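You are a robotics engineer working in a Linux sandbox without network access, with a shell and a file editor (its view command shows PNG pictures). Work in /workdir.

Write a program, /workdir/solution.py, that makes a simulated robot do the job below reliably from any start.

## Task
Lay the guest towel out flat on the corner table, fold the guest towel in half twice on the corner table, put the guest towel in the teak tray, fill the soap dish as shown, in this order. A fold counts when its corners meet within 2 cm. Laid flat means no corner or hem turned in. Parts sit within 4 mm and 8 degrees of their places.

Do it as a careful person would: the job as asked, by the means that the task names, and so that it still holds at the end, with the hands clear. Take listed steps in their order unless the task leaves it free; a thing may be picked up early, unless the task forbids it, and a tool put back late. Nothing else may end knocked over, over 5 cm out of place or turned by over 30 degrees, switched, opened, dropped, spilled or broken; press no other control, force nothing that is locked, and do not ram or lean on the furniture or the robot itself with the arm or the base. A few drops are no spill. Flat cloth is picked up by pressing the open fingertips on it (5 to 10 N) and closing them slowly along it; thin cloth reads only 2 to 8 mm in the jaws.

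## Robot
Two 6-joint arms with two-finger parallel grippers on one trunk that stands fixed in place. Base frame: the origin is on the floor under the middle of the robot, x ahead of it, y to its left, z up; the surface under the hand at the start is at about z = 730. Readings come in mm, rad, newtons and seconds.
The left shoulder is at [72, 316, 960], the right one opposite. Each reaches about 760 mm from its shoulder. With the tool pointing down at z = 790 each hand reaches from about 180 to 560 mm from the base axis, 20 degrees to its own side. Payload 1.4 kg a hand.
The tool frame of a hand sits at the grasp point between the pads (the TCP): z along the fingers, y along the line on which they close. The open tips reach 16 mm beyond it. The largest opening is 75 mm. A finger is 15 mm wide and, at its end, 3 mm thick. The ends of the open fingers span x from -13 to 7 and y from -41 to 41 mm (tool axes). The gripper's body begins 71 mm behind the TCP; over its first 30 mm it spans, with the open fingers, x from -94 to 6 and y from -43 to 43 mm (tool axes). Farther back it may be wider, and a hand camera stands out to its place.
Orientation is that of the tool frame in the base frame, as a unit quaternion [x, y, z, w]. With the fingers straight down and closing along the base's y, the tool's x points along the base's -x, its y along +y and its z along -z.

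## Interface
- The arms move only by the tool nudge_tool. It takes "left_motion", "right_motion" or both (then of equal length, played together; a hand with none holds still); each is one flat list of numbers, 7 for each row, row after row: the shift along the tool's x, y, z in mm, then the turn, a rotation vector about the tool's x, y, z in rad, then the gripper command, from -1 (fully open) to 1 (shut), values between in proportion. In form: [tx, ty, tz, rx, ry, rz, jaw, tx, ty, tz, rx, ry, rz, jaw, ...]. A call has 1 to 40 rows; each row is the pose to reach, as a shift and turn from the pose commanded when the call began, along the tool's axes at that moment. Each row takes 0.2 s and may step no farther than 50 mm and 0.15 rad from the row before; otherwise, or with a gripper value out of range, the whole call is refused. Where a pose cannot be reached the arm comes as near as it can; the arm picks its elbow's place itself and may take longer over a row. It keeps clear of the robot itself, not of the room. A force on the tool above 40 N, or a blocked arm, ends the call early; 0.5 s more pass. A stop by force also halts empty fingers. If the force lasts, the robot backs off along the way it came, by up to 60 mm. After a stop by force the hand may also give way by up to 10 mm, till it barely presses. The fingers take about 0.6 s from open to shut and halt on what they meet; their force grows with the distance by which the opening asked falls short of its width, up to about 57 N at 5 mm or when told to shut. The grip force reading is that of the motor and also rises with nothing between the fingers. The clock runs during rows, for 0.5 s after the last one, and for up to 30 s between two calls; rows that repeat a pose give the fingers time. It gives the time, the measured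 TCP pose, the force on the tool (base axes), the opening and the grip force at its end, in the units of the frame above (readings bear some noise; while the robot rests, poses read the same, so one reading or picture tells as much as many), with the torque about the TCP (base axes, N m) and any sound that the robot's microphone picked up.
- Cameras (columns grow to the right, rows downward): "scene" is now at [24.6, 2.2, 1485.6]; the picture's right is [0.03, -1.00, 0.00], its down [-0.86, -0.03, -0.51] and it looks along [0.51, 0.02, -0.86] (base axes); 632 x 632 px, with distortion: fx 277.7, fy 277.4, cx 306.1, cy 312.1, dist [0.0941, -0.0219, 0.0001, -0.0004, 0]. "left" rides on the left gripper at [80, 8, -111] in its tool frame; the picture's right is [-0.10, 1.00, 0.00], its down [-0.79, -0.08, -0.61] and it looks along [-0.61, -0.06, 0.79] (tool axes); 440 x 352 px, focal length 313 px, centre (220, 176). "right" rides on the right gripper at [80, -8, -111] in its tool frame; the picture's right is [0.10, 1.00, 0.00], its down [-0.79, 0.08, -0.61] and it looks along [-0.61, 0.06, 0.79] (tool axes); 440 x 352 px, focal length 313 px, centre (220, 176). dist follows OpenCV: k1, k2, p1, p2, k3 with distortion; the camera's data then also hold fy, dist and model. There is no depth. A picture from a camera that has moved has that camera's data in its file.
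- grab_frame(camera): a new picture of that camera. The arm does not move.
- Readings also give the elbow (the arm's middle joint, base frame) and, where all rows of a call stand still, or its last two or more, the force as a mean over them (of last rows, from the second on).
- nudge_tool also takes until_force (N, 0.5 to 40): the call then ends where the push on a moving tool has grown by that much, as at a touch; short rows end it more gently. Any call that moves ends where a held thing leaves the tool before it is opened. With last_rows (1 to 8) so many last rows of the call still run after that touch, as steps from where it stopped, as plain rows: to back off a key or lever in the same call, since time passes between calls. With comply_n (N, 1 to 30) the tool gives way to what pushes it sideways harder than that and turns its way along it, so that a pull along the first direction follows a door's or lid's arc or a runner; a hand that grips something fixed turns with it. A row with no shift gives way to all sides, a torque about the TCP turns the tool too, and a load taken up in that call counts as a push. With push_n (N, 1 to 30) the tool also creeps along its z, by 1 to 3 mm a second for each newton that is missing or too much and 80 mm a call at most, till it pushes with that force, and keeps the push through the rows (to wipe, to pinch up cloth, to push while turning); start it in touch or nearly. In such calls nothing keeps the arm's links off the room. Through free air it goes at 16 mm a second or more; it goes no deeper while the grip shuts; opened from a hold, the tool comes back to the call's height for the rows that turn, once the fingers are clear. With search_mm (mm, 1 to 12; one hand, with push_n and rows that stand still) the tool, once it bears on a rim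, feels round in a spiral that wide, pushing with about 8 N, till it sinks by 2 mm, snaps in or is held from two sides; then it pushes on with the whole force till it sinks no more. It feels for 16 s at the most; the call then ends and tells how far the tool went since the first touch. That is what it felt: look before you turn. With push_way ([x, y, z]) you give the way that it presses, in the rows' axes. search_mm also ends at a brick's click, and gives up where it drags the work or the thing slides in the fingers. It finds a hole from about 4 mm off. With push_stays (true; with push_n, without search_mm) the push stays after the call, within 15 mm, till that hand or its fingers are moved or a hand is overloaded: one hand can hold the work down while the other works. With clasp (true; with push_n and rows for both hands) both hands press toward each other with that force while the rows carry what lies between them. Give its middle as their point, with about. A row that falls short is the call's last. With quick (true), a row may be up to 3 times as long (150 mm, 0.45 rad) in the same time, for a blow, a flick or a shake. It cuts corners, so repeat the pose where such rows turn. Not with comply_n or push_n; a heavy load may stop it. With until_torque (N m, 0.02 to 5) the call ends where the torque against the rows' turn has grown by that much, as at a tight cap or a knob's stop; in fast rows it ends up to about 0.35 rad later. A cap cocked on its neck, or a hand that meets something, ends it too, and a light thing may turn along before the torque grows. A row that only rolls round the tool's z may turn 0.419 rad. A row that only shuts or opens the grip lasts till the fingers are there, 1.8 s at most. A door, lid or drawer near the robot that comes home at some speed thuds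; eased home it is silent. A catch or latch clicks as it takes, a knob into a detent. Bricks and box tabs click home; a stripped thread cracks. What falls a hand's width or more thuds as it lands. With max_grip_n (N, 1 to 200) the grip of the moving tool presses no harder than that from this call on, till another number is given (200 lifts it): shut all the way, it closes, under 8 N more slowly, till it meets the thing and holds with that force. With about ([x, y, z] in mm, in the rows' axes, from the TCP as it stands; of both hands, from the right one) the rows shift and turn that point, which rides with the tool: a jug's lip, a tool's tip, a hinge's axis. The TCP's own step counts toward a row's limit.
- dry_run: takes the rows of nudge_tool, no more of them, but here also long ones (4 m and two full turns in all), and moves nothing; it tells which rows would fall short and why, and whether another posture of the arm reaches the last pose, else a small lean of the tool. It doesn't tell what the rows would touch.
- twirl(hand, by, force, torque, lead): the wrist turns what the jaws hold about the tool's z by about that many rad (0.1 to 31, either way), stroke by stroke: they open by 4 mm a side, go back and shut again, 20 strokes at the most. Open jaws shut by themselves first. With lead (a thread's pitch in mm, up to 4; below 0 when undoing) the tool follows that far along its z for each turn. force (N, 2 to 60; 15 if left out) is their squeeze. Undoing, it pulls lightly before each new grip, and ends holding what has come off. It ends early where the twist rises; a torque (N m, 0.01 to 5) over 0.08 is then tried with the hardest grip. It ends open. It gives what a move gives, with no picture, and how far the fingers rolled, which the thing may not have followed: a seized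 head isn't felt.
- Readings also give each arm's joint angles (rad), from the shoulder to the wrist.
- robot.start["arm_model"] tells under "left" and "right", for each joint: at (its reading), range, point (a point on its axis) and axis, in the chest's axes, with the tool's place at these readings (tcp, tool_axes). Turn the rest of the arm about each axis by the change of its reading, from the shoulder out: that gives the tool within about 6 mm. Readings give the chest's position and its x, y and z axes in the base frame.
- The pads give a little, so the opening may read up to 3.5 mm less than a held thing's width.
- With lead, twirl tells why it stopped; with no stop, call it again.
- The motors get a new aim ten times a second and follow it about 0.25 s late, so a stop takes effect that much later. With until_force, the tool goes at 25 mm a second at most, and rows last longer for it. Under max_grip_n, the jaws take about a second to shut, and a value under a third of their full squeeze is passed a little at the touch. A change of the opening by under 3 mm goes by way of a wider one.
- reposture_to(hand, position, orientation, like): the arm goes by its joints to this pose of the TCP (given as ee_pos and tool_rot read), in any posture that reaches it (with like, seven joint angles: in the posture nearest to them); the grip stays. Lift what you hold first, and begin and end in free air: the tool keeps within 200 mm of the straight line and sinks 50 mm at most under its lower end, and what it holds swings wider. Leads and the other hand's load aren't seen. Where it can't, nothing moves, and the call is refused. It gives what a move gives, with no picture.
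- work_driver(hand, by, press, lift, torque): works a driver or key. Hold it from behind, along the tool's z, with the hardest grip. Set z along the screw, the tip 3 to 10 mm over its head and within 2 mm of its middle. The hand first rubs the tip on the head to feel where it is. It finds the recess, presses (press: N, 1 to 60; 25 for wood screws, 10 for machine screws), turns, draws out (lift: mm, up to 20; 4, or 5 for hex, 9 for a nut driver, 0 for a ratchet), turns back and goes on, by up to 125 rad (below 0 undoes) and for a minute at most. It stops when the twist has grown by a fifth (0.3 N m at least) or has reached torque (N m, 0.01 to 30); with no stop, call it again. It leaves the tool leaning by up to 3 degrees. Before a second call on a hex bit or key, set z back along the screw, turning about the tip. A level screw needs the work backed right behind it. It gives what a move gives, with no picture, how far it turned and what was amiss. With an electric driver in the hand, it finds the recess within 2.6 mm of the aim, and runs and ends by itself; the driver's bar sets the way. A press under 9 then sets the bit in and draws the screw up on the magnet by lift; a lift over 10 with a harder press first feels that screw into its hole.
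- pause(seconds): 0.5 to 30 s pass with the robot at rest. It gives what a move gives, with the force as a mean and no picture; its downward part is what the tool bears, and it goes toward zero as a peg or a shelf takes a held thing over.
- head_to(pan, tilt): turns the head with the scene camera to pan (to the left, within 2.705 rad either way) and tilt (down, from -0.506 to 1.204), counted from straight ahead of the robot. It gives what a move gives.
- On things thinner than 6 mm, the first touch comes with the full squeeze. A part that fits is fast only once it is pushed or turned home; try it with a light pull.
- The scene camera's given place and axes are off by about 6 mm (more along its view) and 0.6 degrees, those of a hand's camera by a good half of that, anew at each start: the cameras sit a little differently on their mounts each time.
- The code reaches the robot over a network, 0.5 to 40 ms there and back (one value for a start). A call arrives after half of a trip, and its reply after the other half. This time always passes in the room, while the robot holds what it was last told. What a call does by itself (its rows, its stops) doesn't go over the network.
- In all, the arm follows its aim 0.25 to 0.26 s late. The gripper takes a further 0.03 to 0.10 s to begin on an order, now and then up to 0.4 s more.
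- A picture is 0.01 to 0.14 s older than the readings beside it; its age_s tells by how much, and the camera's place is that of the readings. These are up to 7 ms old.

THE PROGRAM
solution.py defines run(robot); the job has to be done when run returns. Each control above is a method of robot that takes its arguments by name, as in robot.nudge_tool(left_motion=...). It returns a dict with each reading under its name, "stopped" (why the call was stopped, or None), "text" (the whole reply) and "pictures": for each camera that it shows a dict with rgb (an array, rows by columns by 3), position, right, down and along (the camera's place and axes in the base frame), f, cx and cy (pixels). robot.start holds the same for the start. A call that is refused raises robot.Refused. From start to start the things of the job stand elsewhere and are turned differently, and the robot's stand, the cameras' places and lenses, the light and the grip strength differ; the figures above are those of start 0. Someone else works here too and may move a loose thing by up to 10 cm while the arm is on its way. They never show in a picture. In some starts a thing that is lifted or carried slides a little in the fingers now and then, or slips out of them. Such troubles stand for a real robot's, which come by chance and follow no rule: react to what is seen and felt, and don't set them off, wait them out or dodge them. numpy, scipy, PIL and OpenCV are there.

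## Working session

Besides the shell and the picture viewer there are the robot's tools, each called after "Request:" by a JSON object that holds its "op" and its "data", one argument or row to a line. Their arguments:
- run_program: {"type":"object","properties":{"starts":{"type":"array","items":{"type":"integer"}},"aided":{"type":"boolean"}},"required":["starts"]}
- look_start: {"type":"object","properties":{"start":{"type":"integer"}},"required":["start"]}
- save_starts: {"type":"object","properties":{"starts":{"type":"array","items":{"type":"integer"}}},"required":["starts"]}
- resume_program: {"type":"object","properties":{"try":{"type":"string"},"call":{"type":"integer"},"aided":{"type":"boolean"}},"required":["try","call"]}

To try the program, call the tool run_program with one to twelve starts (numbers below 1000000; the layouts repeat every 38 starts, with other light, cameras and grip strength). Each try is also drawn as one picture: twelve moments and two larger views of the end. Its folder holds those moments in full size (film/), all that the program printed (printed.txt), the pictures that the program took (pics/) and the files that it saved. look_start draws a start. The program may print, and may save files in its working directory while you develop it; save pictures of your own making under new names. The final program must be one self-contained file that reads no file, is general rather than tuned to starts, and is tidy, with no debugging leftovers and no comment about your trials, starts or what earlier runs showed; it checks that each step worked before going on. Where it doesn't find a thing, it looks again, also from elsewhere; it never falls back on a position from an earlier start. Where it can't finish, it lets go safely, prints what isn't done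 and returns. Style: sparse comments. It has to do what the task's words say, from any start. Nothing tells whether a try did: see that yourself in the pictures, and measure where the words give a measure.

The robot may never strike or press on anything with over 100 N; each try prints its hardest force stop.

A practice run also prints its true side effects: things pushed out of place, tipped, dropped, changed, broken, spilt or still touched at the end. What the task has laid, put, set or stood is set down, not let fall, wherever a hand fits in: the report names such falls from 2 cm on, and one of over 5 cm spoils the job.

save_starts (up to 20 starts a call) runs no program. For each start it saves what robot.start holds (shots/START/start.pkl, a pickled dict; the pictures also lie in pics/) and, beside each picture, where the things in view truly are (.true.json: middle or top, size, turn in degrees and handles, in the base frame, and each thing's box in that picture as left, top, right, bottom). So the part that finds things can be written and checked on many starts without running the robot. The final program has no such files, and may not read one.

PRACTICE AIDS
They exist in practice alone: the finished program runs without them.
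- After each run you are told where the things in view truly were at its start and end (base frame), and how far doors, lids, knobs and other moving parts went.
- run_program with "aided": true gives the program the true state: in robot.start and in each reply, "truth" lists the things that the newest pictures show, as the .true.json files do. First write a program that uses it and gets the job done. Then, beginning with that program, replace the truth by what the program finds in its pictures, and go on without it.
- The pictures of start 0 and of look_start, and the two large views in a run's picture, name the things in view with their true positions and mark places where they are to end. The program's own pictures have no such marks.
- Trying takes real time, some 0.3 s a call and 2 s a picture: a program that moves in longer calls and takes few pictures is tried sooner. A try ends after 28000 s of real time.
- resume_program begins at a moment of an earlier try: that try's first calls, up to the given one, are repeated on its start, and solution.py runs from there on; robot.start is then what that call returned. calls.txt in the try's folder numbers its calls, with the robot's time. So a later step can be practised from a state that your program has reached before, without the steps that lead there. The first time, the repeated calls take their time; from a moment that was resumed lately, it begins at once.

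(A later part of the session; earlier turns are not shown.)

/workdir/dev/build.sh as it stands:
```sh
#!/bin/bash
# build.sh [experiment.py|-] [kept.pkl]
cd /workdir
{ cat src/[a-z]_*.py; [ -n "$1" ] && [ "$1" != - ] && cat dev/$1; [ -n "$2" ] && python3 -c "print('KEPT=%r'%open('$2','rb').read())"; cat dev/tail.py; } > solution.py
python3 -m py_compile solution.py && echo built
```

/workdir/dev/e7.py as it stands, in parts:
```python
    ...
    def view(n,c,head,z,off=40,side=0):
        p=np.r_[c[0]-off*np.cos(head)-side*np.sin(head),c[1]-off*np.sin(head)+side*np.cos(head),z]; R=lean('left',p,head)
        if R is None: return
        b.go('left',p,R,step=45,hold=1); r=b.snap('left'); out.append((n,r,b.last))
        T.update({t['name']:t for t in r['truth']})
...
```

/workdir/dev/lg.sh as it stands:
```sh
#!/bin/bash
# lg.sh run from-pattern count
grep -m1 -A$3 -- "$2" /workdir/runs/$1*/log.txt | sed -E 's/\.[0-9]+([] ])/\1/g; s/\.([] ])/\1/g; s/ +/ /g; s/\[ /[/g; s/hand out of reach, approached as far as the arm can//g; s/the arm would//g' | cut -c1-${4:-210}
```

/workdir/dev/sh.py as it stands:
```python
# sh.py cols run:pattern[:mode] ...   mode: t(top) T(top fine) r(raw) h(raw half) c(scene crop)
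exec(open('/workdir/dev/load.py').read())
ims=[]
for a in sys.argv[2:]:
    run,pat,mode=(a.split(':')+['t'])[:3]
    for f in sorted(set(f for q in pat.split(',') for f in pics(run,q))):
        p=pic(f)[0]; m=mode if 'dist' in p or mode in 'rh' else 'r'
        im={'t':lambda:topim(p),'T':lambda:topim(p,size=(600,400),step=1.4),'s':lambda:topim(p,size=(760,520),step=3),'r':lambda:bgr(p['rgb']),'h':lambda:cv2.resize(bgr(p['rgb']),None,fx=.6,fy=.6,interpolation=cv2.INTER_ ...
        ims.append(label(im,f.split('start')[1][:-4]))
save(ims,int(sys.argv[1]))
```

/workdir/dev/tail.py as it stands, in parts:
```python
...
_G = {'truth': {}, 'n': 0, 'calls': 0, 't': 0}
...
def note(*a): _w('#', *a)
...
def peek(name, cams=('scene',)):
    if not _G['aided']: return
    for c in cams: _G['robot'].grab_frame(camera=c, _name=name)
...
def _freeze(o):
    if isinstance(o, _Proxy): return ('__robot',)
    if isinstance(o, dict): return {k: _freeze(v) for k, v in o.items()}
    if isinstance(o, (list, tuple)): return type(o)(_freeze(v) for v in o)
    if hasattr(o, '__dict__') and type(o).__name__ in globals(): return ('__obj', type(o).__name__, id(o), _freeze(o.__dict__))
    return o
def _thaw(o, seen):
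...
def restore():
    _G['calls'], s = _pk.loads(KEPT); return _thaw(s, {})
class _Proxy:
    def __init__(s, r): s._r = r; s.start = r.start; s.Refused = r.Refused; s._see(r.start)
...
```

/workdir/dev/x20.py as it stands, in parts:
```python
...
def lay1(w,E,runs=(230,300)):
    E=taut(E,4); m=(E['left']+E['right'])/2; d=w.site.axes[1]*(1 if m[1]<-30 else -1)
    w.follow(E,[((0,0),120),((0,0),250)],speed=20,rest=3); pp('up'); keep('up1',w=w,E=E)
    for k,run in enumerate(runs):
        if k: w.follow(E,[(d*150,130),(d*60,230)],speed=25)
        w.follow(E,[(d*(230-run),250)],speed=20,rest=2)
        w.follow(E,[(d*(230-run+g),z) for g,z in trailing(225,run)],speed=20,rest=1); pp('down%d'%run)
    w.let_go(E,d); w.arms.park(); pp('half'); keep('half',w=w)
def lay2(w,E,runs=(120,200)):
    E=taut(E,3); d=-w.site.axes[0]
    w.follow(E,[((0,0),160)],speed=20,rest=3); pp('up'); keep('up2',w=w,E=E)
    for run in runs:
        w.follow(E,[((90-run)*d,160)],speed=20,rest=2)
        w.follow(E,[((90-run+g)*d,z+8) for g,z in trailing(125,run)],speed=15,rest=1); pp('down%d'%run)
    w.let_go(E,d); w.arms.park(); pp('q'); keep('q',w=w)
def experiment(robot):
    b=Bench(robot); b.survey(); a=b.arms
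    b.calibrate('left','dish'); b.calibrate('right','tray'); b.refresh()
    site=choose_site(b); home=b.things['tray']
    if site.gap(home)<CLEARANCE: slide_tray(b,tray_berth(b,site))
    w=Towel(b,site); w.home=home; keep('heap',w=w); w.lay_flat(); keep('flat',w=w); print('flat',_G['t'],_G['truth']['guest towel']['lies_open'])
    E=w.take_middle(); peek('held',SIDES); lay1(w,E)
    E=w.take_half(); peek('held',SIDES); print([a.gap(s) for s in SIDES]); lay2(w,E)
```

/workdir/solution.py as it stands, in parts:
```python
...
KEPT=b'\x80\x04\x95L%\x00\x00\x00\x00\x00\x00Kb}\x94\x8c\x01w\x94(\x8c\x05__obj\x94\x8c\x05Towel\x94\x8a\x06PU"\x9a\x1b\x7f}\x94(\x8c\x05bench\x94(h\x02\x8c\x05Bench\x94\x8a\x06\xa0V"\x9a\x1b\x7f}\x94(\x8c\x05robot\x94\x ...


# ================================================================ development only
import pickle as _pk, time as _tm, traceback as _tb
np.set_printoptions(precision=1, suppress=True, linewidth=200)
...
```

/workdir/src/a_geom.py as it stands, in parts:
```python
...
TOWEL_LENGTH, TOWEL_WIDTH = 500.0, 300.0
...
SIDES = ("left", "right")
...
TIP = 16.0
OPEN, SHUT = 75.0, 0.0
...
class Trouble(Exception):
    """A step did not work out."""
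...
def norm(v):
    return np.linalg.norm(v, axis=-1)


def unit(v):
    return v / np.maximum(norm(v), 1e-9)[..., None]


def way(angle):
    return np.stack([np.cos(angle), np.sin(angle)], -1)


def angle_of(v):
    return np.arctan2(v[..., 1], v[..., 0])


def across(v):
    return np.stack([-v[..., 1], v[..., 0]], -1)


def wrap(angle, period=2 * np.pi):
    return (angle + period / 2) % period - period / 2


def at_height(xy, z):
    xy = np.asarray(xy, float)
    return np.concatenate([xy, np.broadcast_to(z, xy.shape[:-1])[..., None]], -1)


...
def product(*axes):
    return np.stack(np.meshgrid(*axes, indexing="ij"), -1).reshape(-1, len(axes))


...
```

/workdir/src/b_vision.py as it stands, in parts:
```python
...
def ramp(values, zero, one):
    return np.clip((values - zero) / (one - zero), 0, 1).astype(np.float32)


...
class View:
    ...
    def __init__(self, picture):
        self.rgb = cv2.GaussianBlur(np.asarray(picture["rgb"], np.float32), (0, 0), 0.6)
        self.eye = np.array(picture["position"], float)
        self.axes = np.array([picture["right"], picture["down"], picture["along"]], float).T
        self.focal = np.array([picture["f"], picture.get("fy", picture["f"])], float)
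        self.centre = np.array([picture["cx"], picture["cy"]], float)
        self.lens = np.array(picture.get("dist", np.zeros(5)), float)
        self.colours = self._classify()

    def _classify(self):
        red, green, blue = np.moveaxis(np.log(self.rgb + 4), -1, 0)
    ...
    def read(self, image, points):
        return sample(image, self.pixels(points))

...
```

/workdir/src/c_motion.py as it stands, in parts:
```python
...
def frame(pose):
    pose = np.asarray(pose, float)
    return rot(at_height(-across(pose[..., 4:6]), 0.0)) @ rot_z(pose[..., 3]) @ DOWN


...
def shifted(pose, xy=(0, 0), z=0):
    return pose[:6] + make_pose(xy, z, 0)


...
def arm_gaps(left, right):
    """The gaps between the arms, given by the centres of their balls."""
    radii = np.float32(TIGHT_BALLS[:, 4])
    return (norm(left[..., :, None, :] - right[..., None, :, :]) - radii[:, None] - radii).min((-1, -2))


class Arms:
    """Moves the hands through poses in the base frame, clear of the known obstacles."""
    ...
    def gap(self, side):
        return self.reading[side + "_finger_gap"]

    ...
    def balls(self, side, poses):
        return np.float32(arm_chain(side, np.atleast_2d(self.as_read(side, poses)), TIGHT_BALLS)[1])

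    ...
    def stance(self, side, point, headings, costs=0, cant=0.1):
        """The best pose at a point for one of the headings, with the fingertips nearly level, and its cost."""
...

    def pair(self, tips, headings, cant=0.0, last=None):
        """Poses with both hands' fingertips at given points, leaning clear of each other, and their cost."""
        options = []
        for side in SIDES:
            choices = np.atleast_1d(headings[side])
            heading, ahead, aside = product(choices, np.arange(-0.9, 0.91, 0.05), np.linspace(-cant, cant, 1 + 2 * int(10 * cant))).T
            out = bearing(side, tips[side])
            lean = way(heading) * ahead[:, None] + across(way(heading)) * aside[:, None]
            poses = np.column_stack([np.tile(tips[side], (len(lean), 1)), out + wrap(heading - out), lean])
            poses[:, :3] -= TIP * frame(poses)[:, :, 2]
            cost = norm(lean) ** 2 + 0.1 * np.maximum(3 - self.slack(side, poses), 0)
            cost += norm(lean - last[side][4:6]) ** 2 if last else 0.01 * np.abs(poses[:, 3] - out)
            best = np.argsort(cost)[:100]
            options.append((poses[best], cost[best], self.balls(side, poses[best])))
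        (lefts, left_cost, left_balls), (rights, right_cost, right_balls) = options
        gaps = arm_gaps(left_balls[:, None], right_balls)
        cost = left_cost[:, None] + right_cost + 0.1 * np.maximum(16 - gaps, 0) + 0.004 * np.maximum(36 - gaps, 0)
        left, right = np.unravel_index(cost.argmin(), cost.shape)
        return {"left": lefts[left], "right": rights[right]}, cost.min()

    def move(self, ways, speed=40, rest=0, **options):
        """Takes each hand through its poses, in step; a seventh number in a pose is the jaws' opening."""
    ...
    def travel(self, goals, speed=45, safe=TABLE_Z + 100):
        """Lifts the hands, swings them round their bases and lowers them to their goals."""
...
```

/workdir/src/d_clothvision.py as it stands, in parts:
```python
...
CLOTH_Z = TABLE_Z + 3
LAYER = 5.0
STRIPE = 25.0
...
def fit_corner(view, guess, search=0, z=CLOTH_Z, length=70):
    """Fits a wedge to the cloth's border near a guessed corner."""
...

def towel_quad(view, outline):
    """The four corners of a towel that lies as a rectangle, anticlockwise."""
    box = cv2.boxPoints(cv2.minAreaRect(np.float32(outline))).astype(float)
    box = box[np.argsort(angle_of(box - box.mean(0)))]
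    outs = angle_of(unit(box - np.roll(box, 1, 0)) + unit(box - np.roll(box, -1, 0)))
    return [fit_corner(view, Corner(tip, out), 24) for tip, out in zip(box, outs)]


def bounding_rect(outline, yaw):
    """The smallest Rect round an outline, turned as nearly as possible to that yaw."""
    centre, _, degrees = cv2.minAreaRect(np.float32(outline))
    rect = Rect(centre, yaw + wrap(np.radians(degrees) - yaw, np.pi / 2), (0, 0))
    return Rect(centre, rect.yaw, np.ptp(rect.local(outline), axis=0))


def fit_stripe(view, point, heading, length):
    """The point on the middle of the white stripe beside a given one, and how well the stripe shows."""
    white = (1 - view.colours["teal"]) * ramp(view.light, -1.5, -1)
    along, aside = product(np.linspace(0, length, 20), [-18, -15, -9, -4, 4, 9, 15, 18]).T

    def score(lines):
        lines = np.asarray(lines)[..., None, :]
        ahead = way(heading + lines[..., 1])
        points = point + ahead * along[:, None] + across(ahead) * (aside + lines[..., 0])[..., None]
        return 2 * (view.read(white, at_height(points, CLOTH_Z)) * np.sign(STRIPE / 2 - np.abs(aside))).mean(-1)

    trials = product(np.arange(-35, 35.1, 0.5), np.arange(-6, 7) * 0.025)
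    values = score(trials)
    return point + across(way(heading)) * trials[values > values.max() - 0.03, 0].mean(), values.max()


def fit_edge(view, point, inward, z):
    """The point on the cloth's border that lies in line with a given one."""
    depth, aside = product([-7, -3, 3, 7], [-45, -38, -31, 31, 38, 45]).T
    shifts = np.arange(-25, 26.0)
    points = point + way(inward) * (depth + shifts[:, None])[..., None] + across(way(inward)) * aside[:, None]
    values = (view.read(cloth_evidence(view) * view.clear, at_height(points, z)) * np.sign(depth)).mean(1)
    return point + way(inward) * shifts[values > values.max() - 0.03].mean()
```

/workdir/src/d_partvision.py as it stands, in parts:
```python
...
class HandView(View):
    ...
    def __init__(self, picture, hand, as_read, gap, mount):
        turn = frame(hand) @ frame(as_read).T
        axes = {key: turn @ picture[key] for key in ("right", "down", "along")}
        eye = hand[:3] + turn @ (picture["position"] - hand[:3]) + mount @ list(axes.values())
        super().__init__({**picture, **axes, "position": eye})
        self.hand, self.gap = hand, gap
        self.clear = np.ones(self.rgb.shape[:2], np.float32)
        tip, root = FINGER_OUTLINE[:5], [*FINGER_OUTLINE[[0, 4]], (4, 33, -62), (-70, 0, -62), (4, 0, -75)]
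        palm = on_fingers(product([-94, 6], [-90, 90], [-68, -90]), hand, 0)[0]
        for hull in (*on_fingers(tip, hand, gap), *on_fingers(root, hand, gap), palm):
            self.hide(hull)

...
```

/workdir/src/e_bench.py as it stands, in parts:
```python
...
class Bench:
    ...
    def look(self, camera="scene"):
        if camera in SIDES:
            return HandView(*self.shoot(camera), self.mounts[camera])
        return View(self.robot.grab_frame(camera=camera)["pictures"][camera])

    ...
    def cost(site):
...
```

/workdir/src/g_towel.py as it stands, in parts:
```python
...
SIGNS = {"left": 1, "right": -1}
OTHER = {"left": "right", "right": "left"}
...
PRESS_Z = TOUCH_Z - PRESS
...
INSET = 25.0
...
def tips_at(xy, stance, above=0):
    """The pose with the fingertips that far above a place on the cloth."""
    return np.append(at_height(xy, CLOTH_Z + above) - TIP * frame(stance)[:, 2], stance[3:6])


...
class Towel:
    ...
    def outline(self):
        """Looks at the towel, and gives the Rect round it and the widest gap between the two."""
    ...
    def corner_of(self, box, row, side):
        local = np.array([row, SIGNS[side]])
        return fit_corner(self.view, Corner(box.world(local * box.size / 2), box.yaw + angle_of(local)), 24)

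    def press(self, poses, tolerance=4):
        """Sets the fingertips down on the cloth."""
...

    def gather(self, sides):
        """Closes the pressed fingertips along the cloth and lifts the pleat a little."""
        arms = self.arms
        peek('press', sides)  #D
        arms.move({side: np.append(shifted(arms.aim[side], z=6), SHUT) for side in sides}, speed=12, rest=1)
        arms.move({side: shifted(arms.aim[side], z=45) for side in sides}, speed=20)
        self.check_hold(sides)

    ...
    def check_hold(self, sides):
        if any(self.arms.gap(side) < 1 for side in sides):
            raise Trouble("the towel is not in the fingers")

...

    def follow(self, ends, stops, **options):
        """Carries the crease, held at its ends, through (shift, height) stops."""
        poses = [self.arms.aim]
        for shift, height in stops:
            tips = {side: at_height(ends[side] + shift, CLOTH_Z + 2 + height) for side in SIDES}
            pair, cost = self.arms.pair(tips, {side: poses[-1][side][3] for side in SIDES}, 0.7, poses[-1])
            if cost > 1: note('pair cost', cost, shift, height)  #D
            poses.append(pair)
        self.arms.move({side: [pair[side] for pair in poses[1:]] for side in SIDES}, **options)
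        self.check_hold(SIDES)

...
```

```bash
cd /workdir; python3 - <<'E'
import re
g=open('src/g_towel.py').read()
i=g.index('    def follow(self')
open('dev/old2_g_towel.py','w').write(g)
open('src/g_towel.py','w').write(g[:i].rstrip()+'\n\n\n')
c=open('src/c_motion.py').read()
c=c.replace('''    def pair(self, tips, headings, cant=0.0, last=None):
        """Poses with both hands' fingertips at given points, leaning clear of each other, and their cost."""
        options = []
        for side in SIDES:
            choices = np.atleast_1d(headings[side])
            heading, ahead, aside = product(choices, np.arange(-0.9, 0.91, 0.05), np.linspace(-cant, cant, 1 + 2 * int(10 * cant))).T
''','''    def pair(self, tips, headings, canting=(), last=None):
        """Poses with both hands' fingertips at given points, leaning clear of each other, and their cost."""
        options = []
        for side in SIDES:
            cants = np.linspace(-0.7, 0.7, 15) if side in canting else [0]
            heading, ahead, aside = product(np.atleast_1d(headings[side]), np.arange(-0.9, 0.91, 0.05), cants).T
''')
c=c.replace("best = np.argsort(cost)[:100]","best = np.argsort(cost)[:160]")
c=c.replace("0.1 * np.maximum(16 - gaps, 0) + 0.004 * np.maximum(36 - gaps, 0)","0.1 * np.maximum(24 - gaps, 0) + 0.006 * np.maximum(50 - gaps, 0)")
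open('src/c_motion.py','w').write(c)
d=open('src/d_clothvision.py').read()
i=d.index('def towel_quad'); j=d.index('def bounding_rect')
d=d[:i]+d[j:]
i=d.index('def fit_stripe'); j=d.index('def fit_edge')
d=d[:i]+'''def fit_stripe(view, point, heading, length, z=CLOTH_Z):
    """The point on the middle of the white stripe beside a given one, the stripe's heading, and how well it shows."""
    white = (ramp(view.colours["teal"], 1, 0) * ramp(view.light, -1.5, -1) * 2 - 1) * view.clear
    offsets = np.array([5, 9, 10.5, 12, 13, 14.5, 16, 19])
    along, aside = product(np.linspace(-15, length, 24), np.append(offsets, -offsets)).T
    trials = product(np.arange(-40, 40.1, 0.5), np.arange(-10, 11) * 0.02)
    ahead = way(heading + trials[:, 1:])
    points = point + ahead * along[:, None] + across(ahead) * (aside + trials[:, :1])[..., None]
    values = (view.read(white, at_height(points, z)) * np.sign(STRIPE / 2 - np.abs(aside))).mean(1)
    shift, turn = trials[values > values.max() - 0.02].mean(0)
    return point + across(way(heading + turn)) * shift, heading + turn, values.max()


'''+d[j:]
open('src/d_clothvision.py','w').write(d)
b=open('src/b_vision.py').read()
b=b.replace("        self.colours = self._classify()\n","        self.colours = self._classify()\n        self.clear = np.ones(self.rgb.shape[:2], np.float32)\n")
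open('src/b_vision.py','w').write(b)
p=open('src/d_partvision.py').read()
p=p.replace("        self.clear = np.ones(self.rgb.shape[:2], np.float32)\n","")
open('src/d_partvision.py','w').write(p)
E
cd dev; cat > t30.py <<'E'
exec(open('load.py').read())
class R: start=None
import pickle
st=pickle.load(open(sorted(glob.glob('/workdir/shots/*/start.pkl'))[0],'rb')); R.start=st
a=Arms(R)
for cx,cy in ((360,0),(360,-100),(430,45),(430,0),(430,-100),(430,-200),(476,0),(476,-100),(430,-260),(400,-360)):
    o=[]
    for far in SIDES:
        for first in SIDES:
            tips={s:np.array([cx+(125 if s==far else -125),cy,CLOTH_Z+(20 if s==first else 0)]) for s in SIDES}
            t=time.time(); P,c=a.pair(tips,{s:[0,np.pi] for s in SIDES},[first]); t=time.time()-t
            g=arm_gaps(a.balls('left',P['left']),a.balls('right',P['right']))[0]
            o.append('far %s 1st %s c%.2f g%d cant%d|'%(far[0],first[0],c,g,np.degrees(P[first][5])))
    print(cx,cy,*o,'%.2f'%t)
E
python3 t30.py
```

```text
360 0 far l 1st l c1.55 g18 cant-40| far l 1st r c1.14 g21 cant40| far r 1st l c1.03 g22 cant-40| far r 1st r c1.82 g47 cant22| 0.22
360 -100 far l 1st l c1.63 g19 cant-40| far l 1st r c1.97 g18 cant40| far r 1st l c0.58 g25 cant-11| far r 1st r c0.98 g33 cant5| 0.18
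430 45 far l 1st l c0.28 g31 cant-17| far l 1st r c0.25 g46 cant-5| far r 1st l c0.56 g27 cant-17| far r 1st r c0.42 g37 cant28| 0.19
430 0 far l 1st l c0.41 g36 cant-28| far l 1st r c0.45 g30 cant17| far r 1st l c0.42 g45 cant-22| far r 1st r c0.34 g30 cant17| 0.17
430 -100 far l 1st l c0.64 g30 cant-34| far l 1st r c1.15 g30 cant34| far r 1st l c0.15 g50 cant0| far r 1st r c0.12 g50 cant5| 0.21
430 -200 far l 1st l c0.87 g41 cant-34| far l 1st r c7.85 g21 cant28| far r 1st l c0.10 g49 cant-5| far r 1st r c0.08 g53 cant5| 0.17
476 0 far l 1st l c0.54 g41 cant-22| far l 1st r c0.67 g33 cant22| far r 1st l c0.67 g37 cant-22| far r 1st r c0.50 g37 cant22| 0.21
476 -100 far l 1st l c0.72 g49 cant-22| far l 1st r c2.77 g24 cant17| far r 1st l c0.44 g46 cant5| far r 1st r c0.50 g24 cant17| 0.27
430 -260 far l 1st l c2.44 g50 cant-40| far l 1st r c12.53 g0 cant22| far r 1st l c0.16 g50 cant-17| far r 1st r c4.12 g94 cant0| 0.19
400 -360 far l 1st l c8.02 g42 cant-40| far l 1st r c20.32 g24 cant40| far r 1st l c0.51 g60 cant-40| far r 1st r c13.61 g114 cant0| 0.21
```

```bash
cd /workdir; cat > src/h_fold.py <<'E'
# ---------------------------------------------------------------- folding

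def tips_of(pose):
    return pose[:3] + TIP * frame(pose)[:, 2]


class Folder(Towel):
    """Folds the towel by pinching it where the crease belongs, lifting it and laying it down again."""

    def follow(self, ends, stops, **options):
        """Carries the crease, held at its ends, through (shift, height) stops."""
        poses = [self.arms.aim]
        for shift, height in stops:
            tips = {side: at_height(ends[side] + shift, CLOTH_Z + 2 + height) for side in SIDES}
            pair, cost = self.arms.pair(tips, {side: poses[-1][side][3] for side in SIDES}, SIDES, poses[-1])
            if cost > 1: note('pair cost', cost, shift, height)  #D
            poses.append(pair)
        self.arms.move({side: [pair[side] for pair in poses[1:]] for side in SIDES}, **options)
        self.check_hold(SIDES)

    def crease_poses(self, ends, heading, holder=None, last=None):
        """Poses for the ends of the crease; the holder has its end already and may lean any way."""
        headings = {side: last[side][3] + wrap(heading - last[side][3], np.pi) if last else [heading, heading + np.pi] for side in SIDES}
        tips = {side: at_height(end, CLOTH_Z + 20 * (side == holder)) for side, end in ends.items()}
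        return self.arms.pair(tips, headings, [holder], last)

    def let_go(self, ends, direction):
        arms = self.arms
        apart = {side: unit(ends[side] - ends[OTHER[side]]) for side in SIDES}
        arms.move({side: [np.append(shifted(arms.aim[side], 15 * direction, 5), 60),
                          shifted(arms.aim[side], 35 * direction + 10 * apart[side], 75)] for side in SIDES}, speed=14)
        arms.move({side: shifted(arms.aim[side], (0, SIGNS[side] * 70)) for side in SIDES})

    def pinch_stripe(self, side, pose, inward, beside):
        """Pinches the stripe's inner edge near the hem; beside leads from the stripe's middle to that edge."""
        arms = self.arms
        arms.move({side: shifted(pose, (0, SIGNS[side] * 6), 30)}, speed=25, rest=1)
        view = self.bench.look(side)
        stripe, along, fit = fit_stripe(view, tips_of(pose)[:2] - beside, inward, 80)
        end = fit_edge(view, stripe + beside - INSET * way(along), along, CLOTH_Z) + INSET * way(along)
        note('end', side, tips_of(pose), end - tips_of(pose)[:2], np.degrees(along - inward), '%d%%' % (100 * fit))  #D
        if fit < 0.25:
            raise Trouble("the towel's stripe is not where it was")
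        pose = tips_at(end, pose + [0, 0, 0, np.clip(along - inward, -0.1, 0.1), 0, 0])
        self.press({side: pose}, 1.5)
        for _ in range(3):
            tips = tips_of(arms.pose(side))
            stripe, along, fit = fit_stripe(self.bench.look(side), tips[:2] - beside, along, 50, tips[2])
            miss = stripe + beside - tips[:2]
            note('miss x10', side, 10 * miss, np.degrees(along - arms.pose(side)[3]), '%d%%' % (100 * fit))  #D
            if norm(miss) < 1.2:
                break
            pressed = shifted(arms.aim[side], miss)
            arms.move({side: [shifted(arms.aim[side], z=30), shifted(pressed, z=30), pressed]}, speed=15, rest=1)
        self.gather([side], 35)
        return tips_of(arms.pose(side))[:2]

    def take_middle(self):
        """Pinches both ends of the line along the stripe that halves the flat towel."""
        arms = self.arms
        box, _ = self.outline()
        middle = np.mean([self.corner_of(box, row, side).tip for row in (1, -1) for side in SIDES], 0)
        stripe, yaw, _ = fit_stripe(self.view, middle - 100 * box.axes[0], box.yaw, 220)
        beside = STRIPE / 2 * np.sign((middle - stripe) @ across(way(yaw))) * across(way(yaw))
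        options = [({side: middle + row * SIGNS[side] * (TOWEL_WIDTH / 2 - INSET) * way(yaw) for side in SIDES}, first)
                   for row in (1, -1) for first in SIDES]
        (poses, cost), ends, first = min(((self.crease_poses(ends, yaw, first), ends, first) for ends, first in options),
                                         key=lambda option: option[0][1])
        note('plan', first, ends, cost)  #D
        second = OTHER[first]
        alone = tips_at(ends[first], arms.stance(first, at_height(ends[first], PRESS_Z), poses[first][3], cant=0)[0])
        arms.travel({first: np.append(shifted(alone, (0, SIGNS[first] * 20), 30), 56),
                     second: np.append(shifted(poses[second], (0, SIGNS[second] * 170), 50), 56)})
        held = {first: self.pinch_stripe(first, alone, angle_of(middle - ends[first]), beside)}
        poses, _ = self.crease_poses({**ends, **held}, yaw, first, poses)
        poses[first][3] = arms.aim[first][3]
        arms.move({first: poses[first]}, speed=10)
        held[second] = self.pinch_stripe(second, poses[second], angle_of(middle - ends[second]), beside)
        return held

    def take_half(self):
        """Pinches both ends of the line that halves the folded towel."""
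        arms = self.arms
        box, _ = self.outline()
        near, far = ({side: self.corner_of(box, row, side) for side in SIDES} for row in (-1, 1))
        ends = {side: (near[side].tip + far[side].tip) / 2 - INSET * SIGNS[side] * box.axes[1] for side in SIDES}
        poses, cost = self.crease_poses(ends, box.yaw + np.pi / 2)
        back = -75 * box.axes[0]
        arms.travel({side: np.append(shifted(pose, back + (0, SIGNS[side] * 70), 33), OPEN) for side, pose in poses.items()})
        arms.move({side: shifted(pose, back + (0, SIGNS[side] * 6), 33) for side, pose in poses.items()}, speed=25, rest=1)
        for side in SIDES:
            seen = fit_corner(self.bench.look(side), near[side], 27, z=CLOTH_Z + LAYER / 2)
            note('end', side, ends[side], seen.tip - near[side].tip, seen.fit, cost)  #D
            ends[side] += seen.tip - near[side].tip
        poses, _ = self.crease_poses(ends, box.yaw + np.pi / 2, last=poses)
        self.press({side: shifted(pose, z=-4) for side, pose in poses.items()}, 1.5)
        self.gather(SIDES)
        return ends


E
python3 - <<'E'
g=open('/workdir/src/g_towel.py').read()
g=g.replace("def gather(self, sides):","def gather(self, sides, lift=45):").replace("shifted(arms.aim[side], z=45) for side in sides}","shifted(arms.aim[side], z=lift) for side in sides}")
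open('/workdir/src/g_towel.py','w').write(g)
x=open('/workdir/dev/x20.py').read()
x=x[:x.index('def experiment')]
open('/workdir/dev/x22.py','w').write(x+'''def experiment(robot):
    w=restore()['w']; w.__class__=Folder; a=w.arms; w.view=None
    E=w.take_middle(); peek('held',SIDES); w.view=None; lay1(w,E)
    E=w.take_half(); peek('held',SIDES); print([a.gap(s) for s in SIDES]); w.view=None; lay2(w,E)
''')
t=open('/workdir/dev/tail.py').read()
t=t.replace("    if isinstance(o, _Proxy): return ('__robot',)\n","    if isinstance(o, _Proxy): return ('__robot',)\n    if isinstance(o, View): return None\n")
open('/workdir/dev/tail.py','w').write(t)
E
ls -la runs/049_start26/keep*; cat > dev/slim.py <<'E'
import pickle,sys
def f(o):
    if isinstance(o,tuple) and len(o) and isinstance(o[0],str) and o[0]=='__obj' and o[1] in('View','HandView'): return None
    if isinstance(o,dict): return {k:f(v) for k,v in o.items()}
    if isinstance(o,(list,tuple)): return type(o)(f(v) for v in o)
    return o
for p in sys.argv[1:]:
    o=f(pickle.load(open(p,'rb'))); pickle.dump(o,open(p,'wb'))
E
python3 dev/slim.py runs/049*/keep*.pkl; ls -la runs/049_start26/keep*; dev/build.sh x22.py runs/049_start26/keep_flat.pkl
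```

```text
-rw-r--r-- 1 agent agent 20780941 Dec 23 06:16 runs/049_start26/keep_flat.pkl
-rw-r--r-- 1 agent agent 20779976 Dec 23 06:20 runs/049_start26/keep_half.pkl
-rw-r--r-- 1 agent agent     9474 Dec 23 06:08 runs/049_start26/keep_heap.pkl
-rw-r--r-- 1 agent agent 20780524 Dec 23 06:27 runs/049_start26/keep_q.pkl
-rw-r--r-- 1 agent agent 20782046 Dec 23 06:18 runs/049_start26/keep_up1.pkl
-rw-r--r-- 1 agent agent 20781778 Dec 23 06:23 runs/049_start26/keep_up2.pkl
-rw-r--r-- 1 agent agent  9895 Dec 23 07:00 runs/049_start26/keep_flat.pkl
-rw-r--r-- 1 agent agent  8930 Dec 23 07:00 runs/049_start26/keep_half.pkl
-rw-r--r-- 1 agent agent  9515 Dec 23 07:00 runs/049_start26/keep_heap.pkl
-rw-r--r-- 1 agent agent  9478 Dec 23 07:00 runs/049_start26/keep_q.pkl
-rw-r--r-- 1 agent agent 11039 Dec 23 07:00 runs/049_start26/keep_up1.pkl
-rw-r--r-- 1 agent agent 10753 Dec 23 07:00 runs/049_start26/keep_up2.pkl
built
```

```bash
cd /workdir; cat > dev/build.sh <<'E'
#!/bin/bash
# build.sh [experiment.py|-] [kept.pkl ...]
cd /workdir
x=$1; shift
{ cat src/[a-z]_*.py; [ -n "$x" ] && [ "$x" != - ] && cat dev/$x; [ -n "$1" ] && python3 -c "import sys;print('KEPT=%r'%[open(p,'rb').read() for p in sys.argv[1:]])" "$@"; cat dev/tail.py; } > solution.py
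python3 -m py_compile solution.py && echo built
E
python3 - <<'E'
t=open('/workdir/dev/tail.py').read()
t=t.replace("    _G['calls'], s = _pk.loads(KEPT); return _thaw(s, {})\n","""    S = [(n, _thaw(s, {})) for n, s in map(_pk.loads, KEPT)]
    _G['calls'], s = min(S, key=lambda o: abs([v for v in o[1].values() if hasattr(v, 'arms')][0].arms.reading['time_s'] - _G['robot'].start['time_s'])); return s
""")
open('/workdir/dev/tail.py','w').write(t)
E
dev/build.sh x22.py runs/049_start{26,15,25}/keep_flat.pkl
```

```text
built
```

Request:
{"op": "resume_program", "data": {
  "try": "049_start26",
  "call": 90,
  "aided": true
}}

```text
start 26: the program ran to its end; ended at 327 s after 76 calls; force stops 2, the hardest at 55 N; side effects: none; picture: runs/051_start26/film.png
truly, at the start (base frame, mm): guest towel middle [448.0, -8.0, 753.0], its own corners [[506.0, 82.0, 733.0], [394.0, -41.0, 733.0], [376.0, -168.0, 733.0], [554.0, 72.0, 733.0]], 24% lying open; soap drainer middle [305.0, 369.0, 741.0], turned 118.0 degrees; soap bar middle [314.0, 250.0, 740.0], turned 73.0 degrees; dish lid middle [528.0, 359.0, 756.0], turned -96.0 degrees; soap dish middle [432.0, 320.0, 738.0], turned -90.0 degrees
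truly, at the end (base frame, mm): guest towel middle [379.0, 47.0, 742.0], its own corners [[461.0, -46.0, 733.0], [428.0, -83.0, 734.0], [449.0, -82.0, 733.0], [465.0, -50.0, 737.0]], 29% lying open; corner table top [495.0, -70.0, 730.0], turned -90.0 degrees; vanity tray top [471.0, -494.0, 736.0], turned -90.0 degrees; soap drainer middle [305.0, 369.0, 741.0], turned 118.0 degrees; soap bar middle [314.0, 250.0, 740.0], turned 73.0 degrees; dish lid middle [528.0, 359.0, 756.0], turned -96.0 degrees
up [14,-46,-16] [11,-4,-10]
down230 [13,-58,4] [12,-32,0]
down300 [36,-1,0] [9,-22,0]
half [34,-14,0] [9,-22,0]
[10.1, 7.6]
up [-17,-28,17] [13,-32,19] [2,-6,4] [32,-10,6] = 34
down120 [-54,-40,1] [-10,-30,-3] [9,-5,3] [53,5,-1] = 67
down200 [-34,-37,1] [-16,-33,-4] [3,-3,4] [21,1,-1] = 50
q [-33,-37,1] [-16,-32,-4] [4,-4,4] [21,1,-1] = 49
calls 166 sim 327.4 real 623
```

Request:
{"op": "resume_program", "data": {
  "try": "049_start25",
  "call": 101,
  "aided": true
}}

```text
start 25: the program ran to its end; ended at 338 s after 68 calls; force stops 0; side effects: none; picture: runs/052_start25/film.png
truly, at the start (base frame, mm): guest towel middle [436.0, 102.0, 753.0], its own corners [[485.0, 196.0, 733.0], [386.0, 62.0, 733.0], [380.0, -64.0, 733.0], [536.0, 188.0, 733.0]], 23% lying open; corner table top [495.0, 30.0, 730.0], turned -90.0 degrees; soap drainer middle [321.0, 520.0, 741.0], turned 65.0 degrees; soap bar middle [294.0, 379.0, 740.0], turned 132.0 degrees; dish lid middle [526.0, 464.0, 756.0], turned -100.0 degrees; soap dish middle [432.0, 420.0, 738.0], turned -90.0 degrees
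truly, at the end (base frame, mm): guest towel middle [392.0, -117.0, 742.0], its own corners [[428.0, 18.0, 733.0], [480.0, -16.0, 734.0], [485.0, -20.0, 740.0], [466.0, 6.0, 736.0]], 29% lying open; corner table top [495.0, 30.0, 730.0], turned -90.0 degrees; vanity tray top [451.0, -406.0, 736.0], turned -89.0 degrees; soap drainer middle [321.0, 520.0, 741.0], turned 65.0 degrees; soap bar middle [294.0, 379.0, 740.0], turned 132.0 degrees; dish lid middle [526.0, 464.0, 756.0], turned -100.0 degrees
up [14,-29,0] [7,-17,3]
down230 [6,-31,0] [3,-11,-4]
down300 [5,-21,-1] [5,-17,-4]
half [5,-20,0] [5,-17,-4]
[7.8, 9.0]
up [16,-31,-33] [0,-20,-19] [30,-13,-17] [14,-2,-3] = 34
down120 [55,-35,0] [6,-22,-1] [60,-14,7] [11,-1,6] = 65
down200 [54,-32,1] [20,-25,4] [39,-10,3] [5,-3,6] = 62
q [52,-34,1] [19,-26,4] [38,-12,3] [5,-4,6] = 62
calls 169 sim 338.1 real 938
```

```bash
cd /workdir; ls -la --time-style=full-iso runs/05[12]*/p001* runs/05[12]*/log.txt
```

```text
-rw-r--r-- 1 agent agent   8623 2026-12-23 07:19:08.341755608 +0000 runs/051_start26/log.txt
-rw-r--r-- 1 agent agent 508903 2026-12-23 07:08:46.580325949 +0000 runs/051_start26/p001_s.pkl
-rw-r--r-- 1 agent agent   6189 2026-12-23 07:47:06.212883278 +0000 runs/052_start25/log.txt
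-rw-r--r-- 1 agent agent 511693 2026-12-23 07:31:29.258106717 +0000 runs/052_start25/p001_s.pkl
```

```bash
cd /workdir; dev/lg.sh 052 'outline' 75 170; python3 dev/sh.py 4 052:s_up,down300,half,s_q:t 051:s_up,down300,half,s_q:t
```

```text
# outline [441 0] -0 [302 503] dent 11.44
# plan right {'left': array([320 , 3]), 'right': array([569.9, -1])} 0.36
103 t185 l n15 [317 173 800] [-1 17 3] F [0 -1 2] g 55 r n15 [563 -23 781] [-1 29 -1] F [-10 -6 1] g 56.3
104 t186 r n2 [562 -7 779] [-1 29 -1] F [-2 -2 0] g 56.3
105 pic p002_r
# end right [569 -1 733 ] [-11 6] 1 50%
106 t188 r n3 [550 5 767 ] [0 29 -1] F [-1 -1 0] g 56.3
107 t188 r n1 [550 5 761] [0 29 -1] F [-3 -2 1] g 56.3
108 t190 r n3 [557 10 749] [0 30 0] F [-3 -2 5] g 56.3
109 pic p003_r
# miss x10 right [-1 -38] 178 62%
110 t192 r n6 [557 8 749] [-1 31 0] F [-1 0 4] g 56.3
111 pic p004_r
# miss x10 right [-0 -3 ] 178 62%
112 pic p005_r_press
113 t194 r n6 [560 9 750] [0 31 0] F [-1 1 2] g 4.1
114 t195 r n2 [548 2 765] [0 29 -1] F [0 -2 -2] g 4.1
115 t197 r n5 [553 -4 768] [0 14 21] F [5 3 0] g 3.9
116 t199 l n10 [316 10 779] [-1 17 1] F [0 2 0] g 55.9
117 pic p006_l
# end left [320 3 733 ] [1 -7] 0 69%
118 t201 l n3 [316 -3 765] [-1 17 2] F [0 2 1] g 55.9
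119 t203 l n7 [319 -7 753] [0 18 1] F [-3 4 12] g 55.8
120 pic p007_l
# miss x10 left [-0 33] 1 68%
121 t206 l n10 [317 -4 753] [-1 18 1] F [-3 3 13] g 55.8
122 pic p008_l
# miss x10 left [-0 17] 1 64%
123 t209 l n10 [317 -3 753] [-1 18 1] F [-3 4 12] g 55.8
124 pic p009_l
# miss x10 left [-0 6] 1 61%
125 pic p010_l_press
126 t217 l n8 [322 -8 754] [0 19 -1] F [-1 0 8] g 7.0
127 t218 l n4 [316 -0 769] [0 17 1] F [1 0 -1] g 7.0
128 pic p011_l_held
129 pic p012_r_held
130 t226 l n29 [315 4 999] [0 9 -9] F [-1 2 -2] g 7 r n29 [551 -7 990] [0 27 27] F [0 0 -1] g 3.7
131 pic p013_s_up [[271,31,765],[285,2,765],[569,-18,746],[562,-1,743]] 0 996.0
@ keep up1 call 131
132 t228 l n3 [315 4 999] [0 9 -9] F [-1 1 -1] g 7 r n3 [551 -7 990] [0 27 27] F [0 -1 -1] g 3.7
133 t239 l n40 [316 -226 763] [0 10 -23] F [-2 3 3] g 7 r n40 [560 -226 759] [0 12 13] F [-9 0 3] g 3.7
134 pic p014_s_down230 [[271,-15,733],[277,-46,733],[570,-8,733],[567,3,737]] 0 763.0
135 t246 l n26 [314 -54 975] [0 6 -21] F [2 -2 -1] g 7 r n26 [551 -66 973] [0 24 22] F [-10 -5 -4] g 3.7
136 t251 l n15 [318 73 998] [0 6 -15] F [1 -2 -2] g 7 r n15 [551 61 993] [0 36 27] F [0 0 0] g 3.7
137 t262 l n40 [312 -205 784] [0 7 -21] F [-5 8 2] g 7 r n40 [555 -212 789 ] [0 13 16] F [-10 0 1] g 3.7
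138 t264 l n6 [315 -227 765] [0 9 -23] F [-1 4 2] g 7 r n6 [560 -225 758 ] [0 12 13] F [-4 0 2] g 3.7
139 pic p015_s_down300 [[276,-6,734],[281,-27,733],[577,-5,733],[572,12,737]] 0 758.0
# gap 7.45
140 t269 l n23 [302 -259 822] [0 9 -25] F [1 -2 0] g 60 r n23 [564 -264 825 ] [0 10 11] F [-2 0 -1] g 60.5
# gap 7.45
141 t272 l n12 [301 -189 821] [0 9 -25] F [3 -4 -1] g 60 r n12 [564 -334 827] [0 11 11] F [-5 0 -1] g 60.5
142 t277 l n24 [333 486 1209] [34 69 52] F [1 0 1] g 60 r n24 [389 -300 1208] [0 84 0] F [0 -1 -2] g 60.5
143 pic p016_s_half [[276,-6,733],[281,-26,733],[577,-5,733],[572,12,737]] 0 754.0
@ keep half call 143
144 pic p017_s [[276,-6,733],[281,-26,733],[577,-5,733],[572,12,737]] 0 754.0
# outline [444 -120] 2 [304 257] dent 14.4
145 t284 l n27 [364 46 784] [-87 3 -9] F [0 0 1] g 74 r n27 [379 -299 784] [-87 -1 14] F [1 -1 2] g 74.5
146 t286 l n5 [364 -15 782] [-88 3 -10] F [-4 6 0] g 74 r n5 [377 -236 780] [-87 -2 14] F [4 -1 -2] g 74.5
147 pic p018_l
# end left [439 -22 ] [-16 -10 ] 0 0.13
148 pic p019_r
# end right [452 -223] [-15 9] 0 0.13
149 t288 l n6 [422 -28 762] [-87 4 -12] F [-2 1 0] g 74 r n6 [438 -219 761] [-87 -2 17] F [-2 -1 0] g 74.5
150 t288 l n1 [422 -28 759] [-88 4 -12] F [2 -1 2] g 74 r n1 [438 -218 761] [-87 -1 17] F [0 0 0] g 74.5
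151 t290 l n4 [423 -30 756] [-88 4 -13] F [-3 2 10] g 74 r n4 [442 -213 750] [-88 -1 20] F [-3 -3 12] g 74.5
152 pic p020_l_press
153 pic p021_r_press
154 t298 l n8 [430 -36 757] [-88 5 -14] F [-3 1 7] g 7 r n8 [443 -209 751] [-88 -1 21] F [0 -1 7] g 9.2
155 t300 l n6 [423 -28 774] [-88 4 -12] F [0 0 -1] g 7 r n6 [435 -214 777] [-87 -2 18] F [3 0 -2] g 9.0
156 pic p022_l_held
157 pic p023_r_held
158 t304 l n17 [423 -28 911] [-88 4 -10] F [-1 0 0] g 7 r n17 [432 -218 908] [-87 3 17] F [1 1 -2] g 8.7
159 pic p024_s_up [[407,13,789],[423,-18,756],[437,-20,753],[437,0,772]] 0 918.0
@ keep up2 call 159
160 t307 l n4 [453 -27 911] [-88 4 -15] F [-2 0 0] g 7 r n4 [462 -218 910] [-87 3 15] F [-2 1 -1] g 8.7
161 t313 l n17 [339 -34 769] [-88 -1 -12] F [1 -1 3] g 7 r n17 [346 -215 765] [-87 4 16] F [-1 0 4] g 8.7
```

View /workdir/v/s.png

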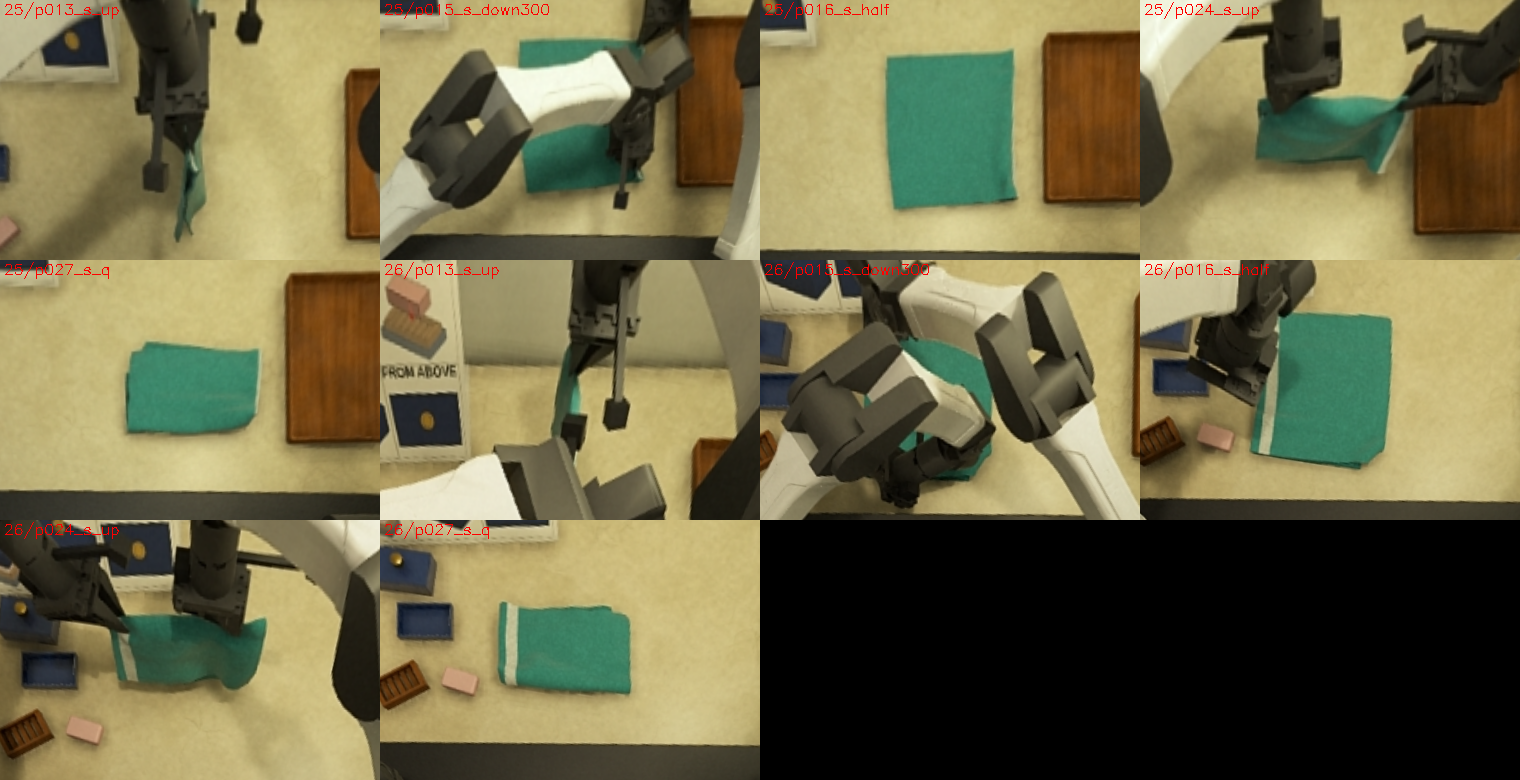

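```bash
cd /workdir; python3 -c "import mujoco" 2>&1 | tail -1; sed -n '/def lay(self)/,$p' dev/old_g_towel.py | tail -n +11; ls dev/x*.py | tr '\n' ' '; for r in $(ls runs | sed -n '20,75p'); do echo -n "$r: "; grep -v '^calls' runs/$r/printed.txt | tail -2 | cut -c1-90 | tr '\n' '|'; echo; done
```

```text
    def trail(self, ends, direction, length, run):
        """Lays the hanging halves down on each other; the hands go that way and let go at the ends."""
        arms, stops = self.arms, list(trailing(length, run))
        ways = {side: [shifted(end, (gone - run) * direction, height) for gone, height in stops] for side, end in ends.items()}
        arms.move({side: [shifted(arms.aim[side], z=way[0][2] + 15 - arms.aim[side][2]), shifted(way[0], z=15)]
                   for side, way in ways.items()}, speed=20, rest=3)
        peek('up'); pairs()  #D
        arms.move(ways, speed=20, rest=1)
        self.check_hold(ends)
        peek('down'); pairs()  #D
        arms.move({side: [np.append(shifted(end, 15 * direction, 5), 60), shifted(end, 35 * direction, 75)]
                   for side, end in ends.items()}, speed=14)

    def fold_lengthwise(self):
        """Lifts the towel by the two ends of its middle line and trails both halves down together."""
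        arms, site = self.arms, self.site
        quad, _ = self.quad()
        corners = {side: quad["near", side] for side in SIDES}

        def on_edge(side, distance, above=0):
            corner = corners[side]
            along = corner.out + np.pi + SIGNS[side] * corner.spread / 2
            spot = corner.tip + distance * way(along) - 20 * SIGNS[side] * across(way(along))
            middle = at_height(spot + (TOWEL_WIDTH / 2 - distance) * way(along), TOUCH_Z)
            return tips_at(spot, arms.stance(side, middle, along + np.array([-0.5, 0.5]) * np.pi)[0], above)

        arms.travel({side: np.append(on_edge(side, 75, 28), PINCH_OPENING) for side in SIDES})
        for distance, search in ((85, 27), (TOWEL_WIDTH / 2 + 6, 6)):
            corners = {side: fit_corner(self.bench.look(side), corners[side], search, length=100,
                                        z=CLOTH_Z if search > 6 else (arms.pose(side)[:3] + TIP * frame(arms.pose(side))[:, 2])[2]) for side in SIDES}
            note('near', [(c.tip, np.degrees([c.out, c.spread]), round(c.fit, 2)) for c in corners.values()])  #D
            arms.move({side: shifted(arms.aim[side], z=TOUCH_Z + 20 - arms.aim[side][2]) for side in SIDES}, speed=20)
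            poses = {side: on_edge(side, distance) for side in SIDES}
            self.press(poses, 1.5)
            note('miss', [arms.pose(s) - poses[s] for s in SIDES])  #D
        self.gather(SIDES)
        span = TOWEL_LENGTH - 40
        ends = {side: make_pose(site.world((NEAR + 60, SIGNS[side] * span / 2)), TOUCH_Z + 2,
                                pose[3] - wrap(pose[3] - site.yaw - np.pi / 2, np.pi)) for side, pose in poses.items()}
        self.trail(ends, -site.axes[0], 130, 210)
dev/x1.py dev/x10.py dev/x11.py dev/x12.py dev/x13.py dev/x14.py dev/x15.py dev/x16.py dev/x17.py dev/x18.py dev/x19.py dev/x2.py dev/x20.py dev/x21.py dev/x22.py dev/x3.py dev/x4.py dev/x5.py dev/x6.py dev/x7.py dev/x8.py dev/x9.py 012_start25: 
012_start35: <run_path>.Trouble: the towel is not in the fingers||
012_start9: 
013_start2: 
014_start2: 
015_start2: 
016_start2: <run_path>.Trouble: the towel is not in the fingers||
017_start2: 
018_start2: 
019_start13: 
019_start18: 
019_start27: 
019_start3: 
019_start33: 
019_start8: 
020_start13: 
020_start17: 
020_start2: 
020_start24: <run_path>.Trouble: the towel is not in the fingers||
020_start33: <run_path>.Trouble: the tray did not slide to its place||
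020_start9: <run_path>.Trouble: the towel is not in the fingers||
021_start17: held 3-0 [-7.  1.  6.] 2-1 [7. 2. 5.] 1-0 [  -1. -441.    0.] max 442|q 3-0 [ 5. 20.  2.] 2-1 [19. 17.  7.] 1-0 [-18. -14.   3.] max 41|
022_start17: <run_path>.Trouble: the towel is not in the fingers||
023_start17: open 3-0 [-7.  1.  6.] 2-1 [ 17.   2. -10.] 1-0 [-80. -51.  29.] max 99|q 3-0 [-7.  1.  6.] 2-1 [30.  4. -4.] 1-0 [-87. -50.  33.] max 105|
024_start17: push2 3-0 [ 1. 12.  2.] 2-1 [ 7. -6. 13.] 1-0 [19.  4.  9.] max 34|back 3-0 [ 1. 21.  0.] 2-1 [ 4. -4. 16.] 1-0 [14.  5.  6.] max 34|
025_start17: down 3-0 [ 3. -4.  8.] 2-1 [ 40. -43.   0.] 1-0 [ 0. -1. -5.] max 59|t 3-0 [ 2. -5.  7.] 2-1 [ 41. -42.   0.] 1-0 [ 0. -1. -5.] max 59|
026_start17: down 3-0 [ 9. -8.  1.] 2-1 [ 21. -37.   0.] 1-0 [-6. -3. -5.] max 43|t 3-0 [ 9. -7.  0.] 2-1 [ 21. -37.   1.] 1-0 [-5. -2. -6.] max 42|
027_start17: open 3-0 [-5. -5.  6.] 2-1 [ 87. 213.   3.] 1-0 [-108. -275.   20.] max 296|q 3-0 [-4. -5.  6.] 2-1 [ 63. 270.  16.] 1-0 [-108. -275.   20.] max 296|
028_start17: open 3-0 [-7.  0.  6.] 2-1 [13. 24.  9.] 1-0 [ -20. -104.   23.] max 108|q 3-0 [-7.  0.  6.] 2-1 [ 7. 74. 15.] 1-0 [ -20. -103.   24.] max 107|
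029_start17: up 3-0 [ 7. 14.  8.] 2-1 [-21. -28.   7.] 1-0 [-15.  -6.   7.] max 64|   down 3-0 [17. 17.  9.] 2-1 [-11. -35.   1.] 1-0 [-10. -14.  -1.] max 76|
030_start17: set 3-0 [ -6. -16.   1.] 2-1 [18. 12.  2.] 1-0 [ 10. -11.   2.] max 38|t 3-0 [ -7. -12.  -2.] 2-1 [19. 11.  8.] 1-0 [-12. -23.  -2.] max 26|
031_start17: down 3-0 [ 2. 14.] 2-1 [33.  8.] 1-0 [-21.  -7.  -1.] max 33|q 3-0 [ 3. 14.] 2-1 [33.  9.] 1-0 [-20.  -8.   0.] max 34|
032_start17: <run_path>.Trouble: the towel is not in the fingers||
033_start17: <run_path>.Trouble: the towel is not in the fingers||
034_start17: down 3-0 [-14.  -5.] 2-1 [23.  4.] 1-0 [-21. -20. -15.] max 29|q 3-0 [-17.   3.] 2-1 [28. 20.] 1-0 [-12. -26.  -2.] max 34|
035_start17: <run_path>.Trouble: the towel is not in the fingers||
036_start17: <run_path>.Trouble: the towel is not in the fingers||
037_start17: 45 174(-15) 162(-38)? 222(0)? 138(-49) 162(-50) 210(-9) 158(-13) 174(-25) 246(23)|-90 134(-23)? 162(-42)? 222(-7)? 134(-3)? 134(0) 162(4) 134(-1)? 162(-40)? 226(26)?|
038_start17: 1.57 850 200dy 205dy 210dy 220dy 240dy|1.57 900 155ne 155ne 155ne 155ne 155ne|
039_start17: TypeError: cannot unpack non-iterable NoneType object||
040_start17: down135 [-34  76  -4] [-150  194  -15] [-55 102 -15] max 245|q [-40  75   1] [-155  191  -10] [-63 101 -10] max 245|
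041_start17: down 3-0 [ 0. 78.] 2-1 [81. 20.] 1-0 [-75. -30.   0.] max 131|q 3-0 [ 2. 78.] 2-1 [81. 18.] 1-0 [-75. -29.   0.] max 131|
042_start17: down 3-0 [-6. 17.] 2-1 [43. 19.] 1-0 [-33. -24.   0.] max 49|q 3-0 [-8. 17.] 2-1 [44. 18.] 1-0 [-35. -23.   0.] max 48|
043_start17: <run_path>.Trouble: the towel is not in the fingers||
044_start17: <run_path>.Trouble: the towel is not in the fingers||
045_start17: down150 [ -55 -133   -2] [  45 -120    1] [ 6 -7 -1] max 143|q [ -57 -131   -3] [  40 -113    1] [ 6 -7 -2] max 142|
046_start17: down150 [-45 -36   1] [ 19 -45   0] [25 20  1] max 89|q [-52 -40   0] [ 17 -46   0] [20 12  0] max 89|
047_start15: 500|
047_start2: 500|
047_start28: 500|
047_start32: 500|
047_start33: 500|
047_start8: 500|
048_start16: Refused: it found no way there; nothing moved||
048_start37: 708|
048_start6: 726|
```

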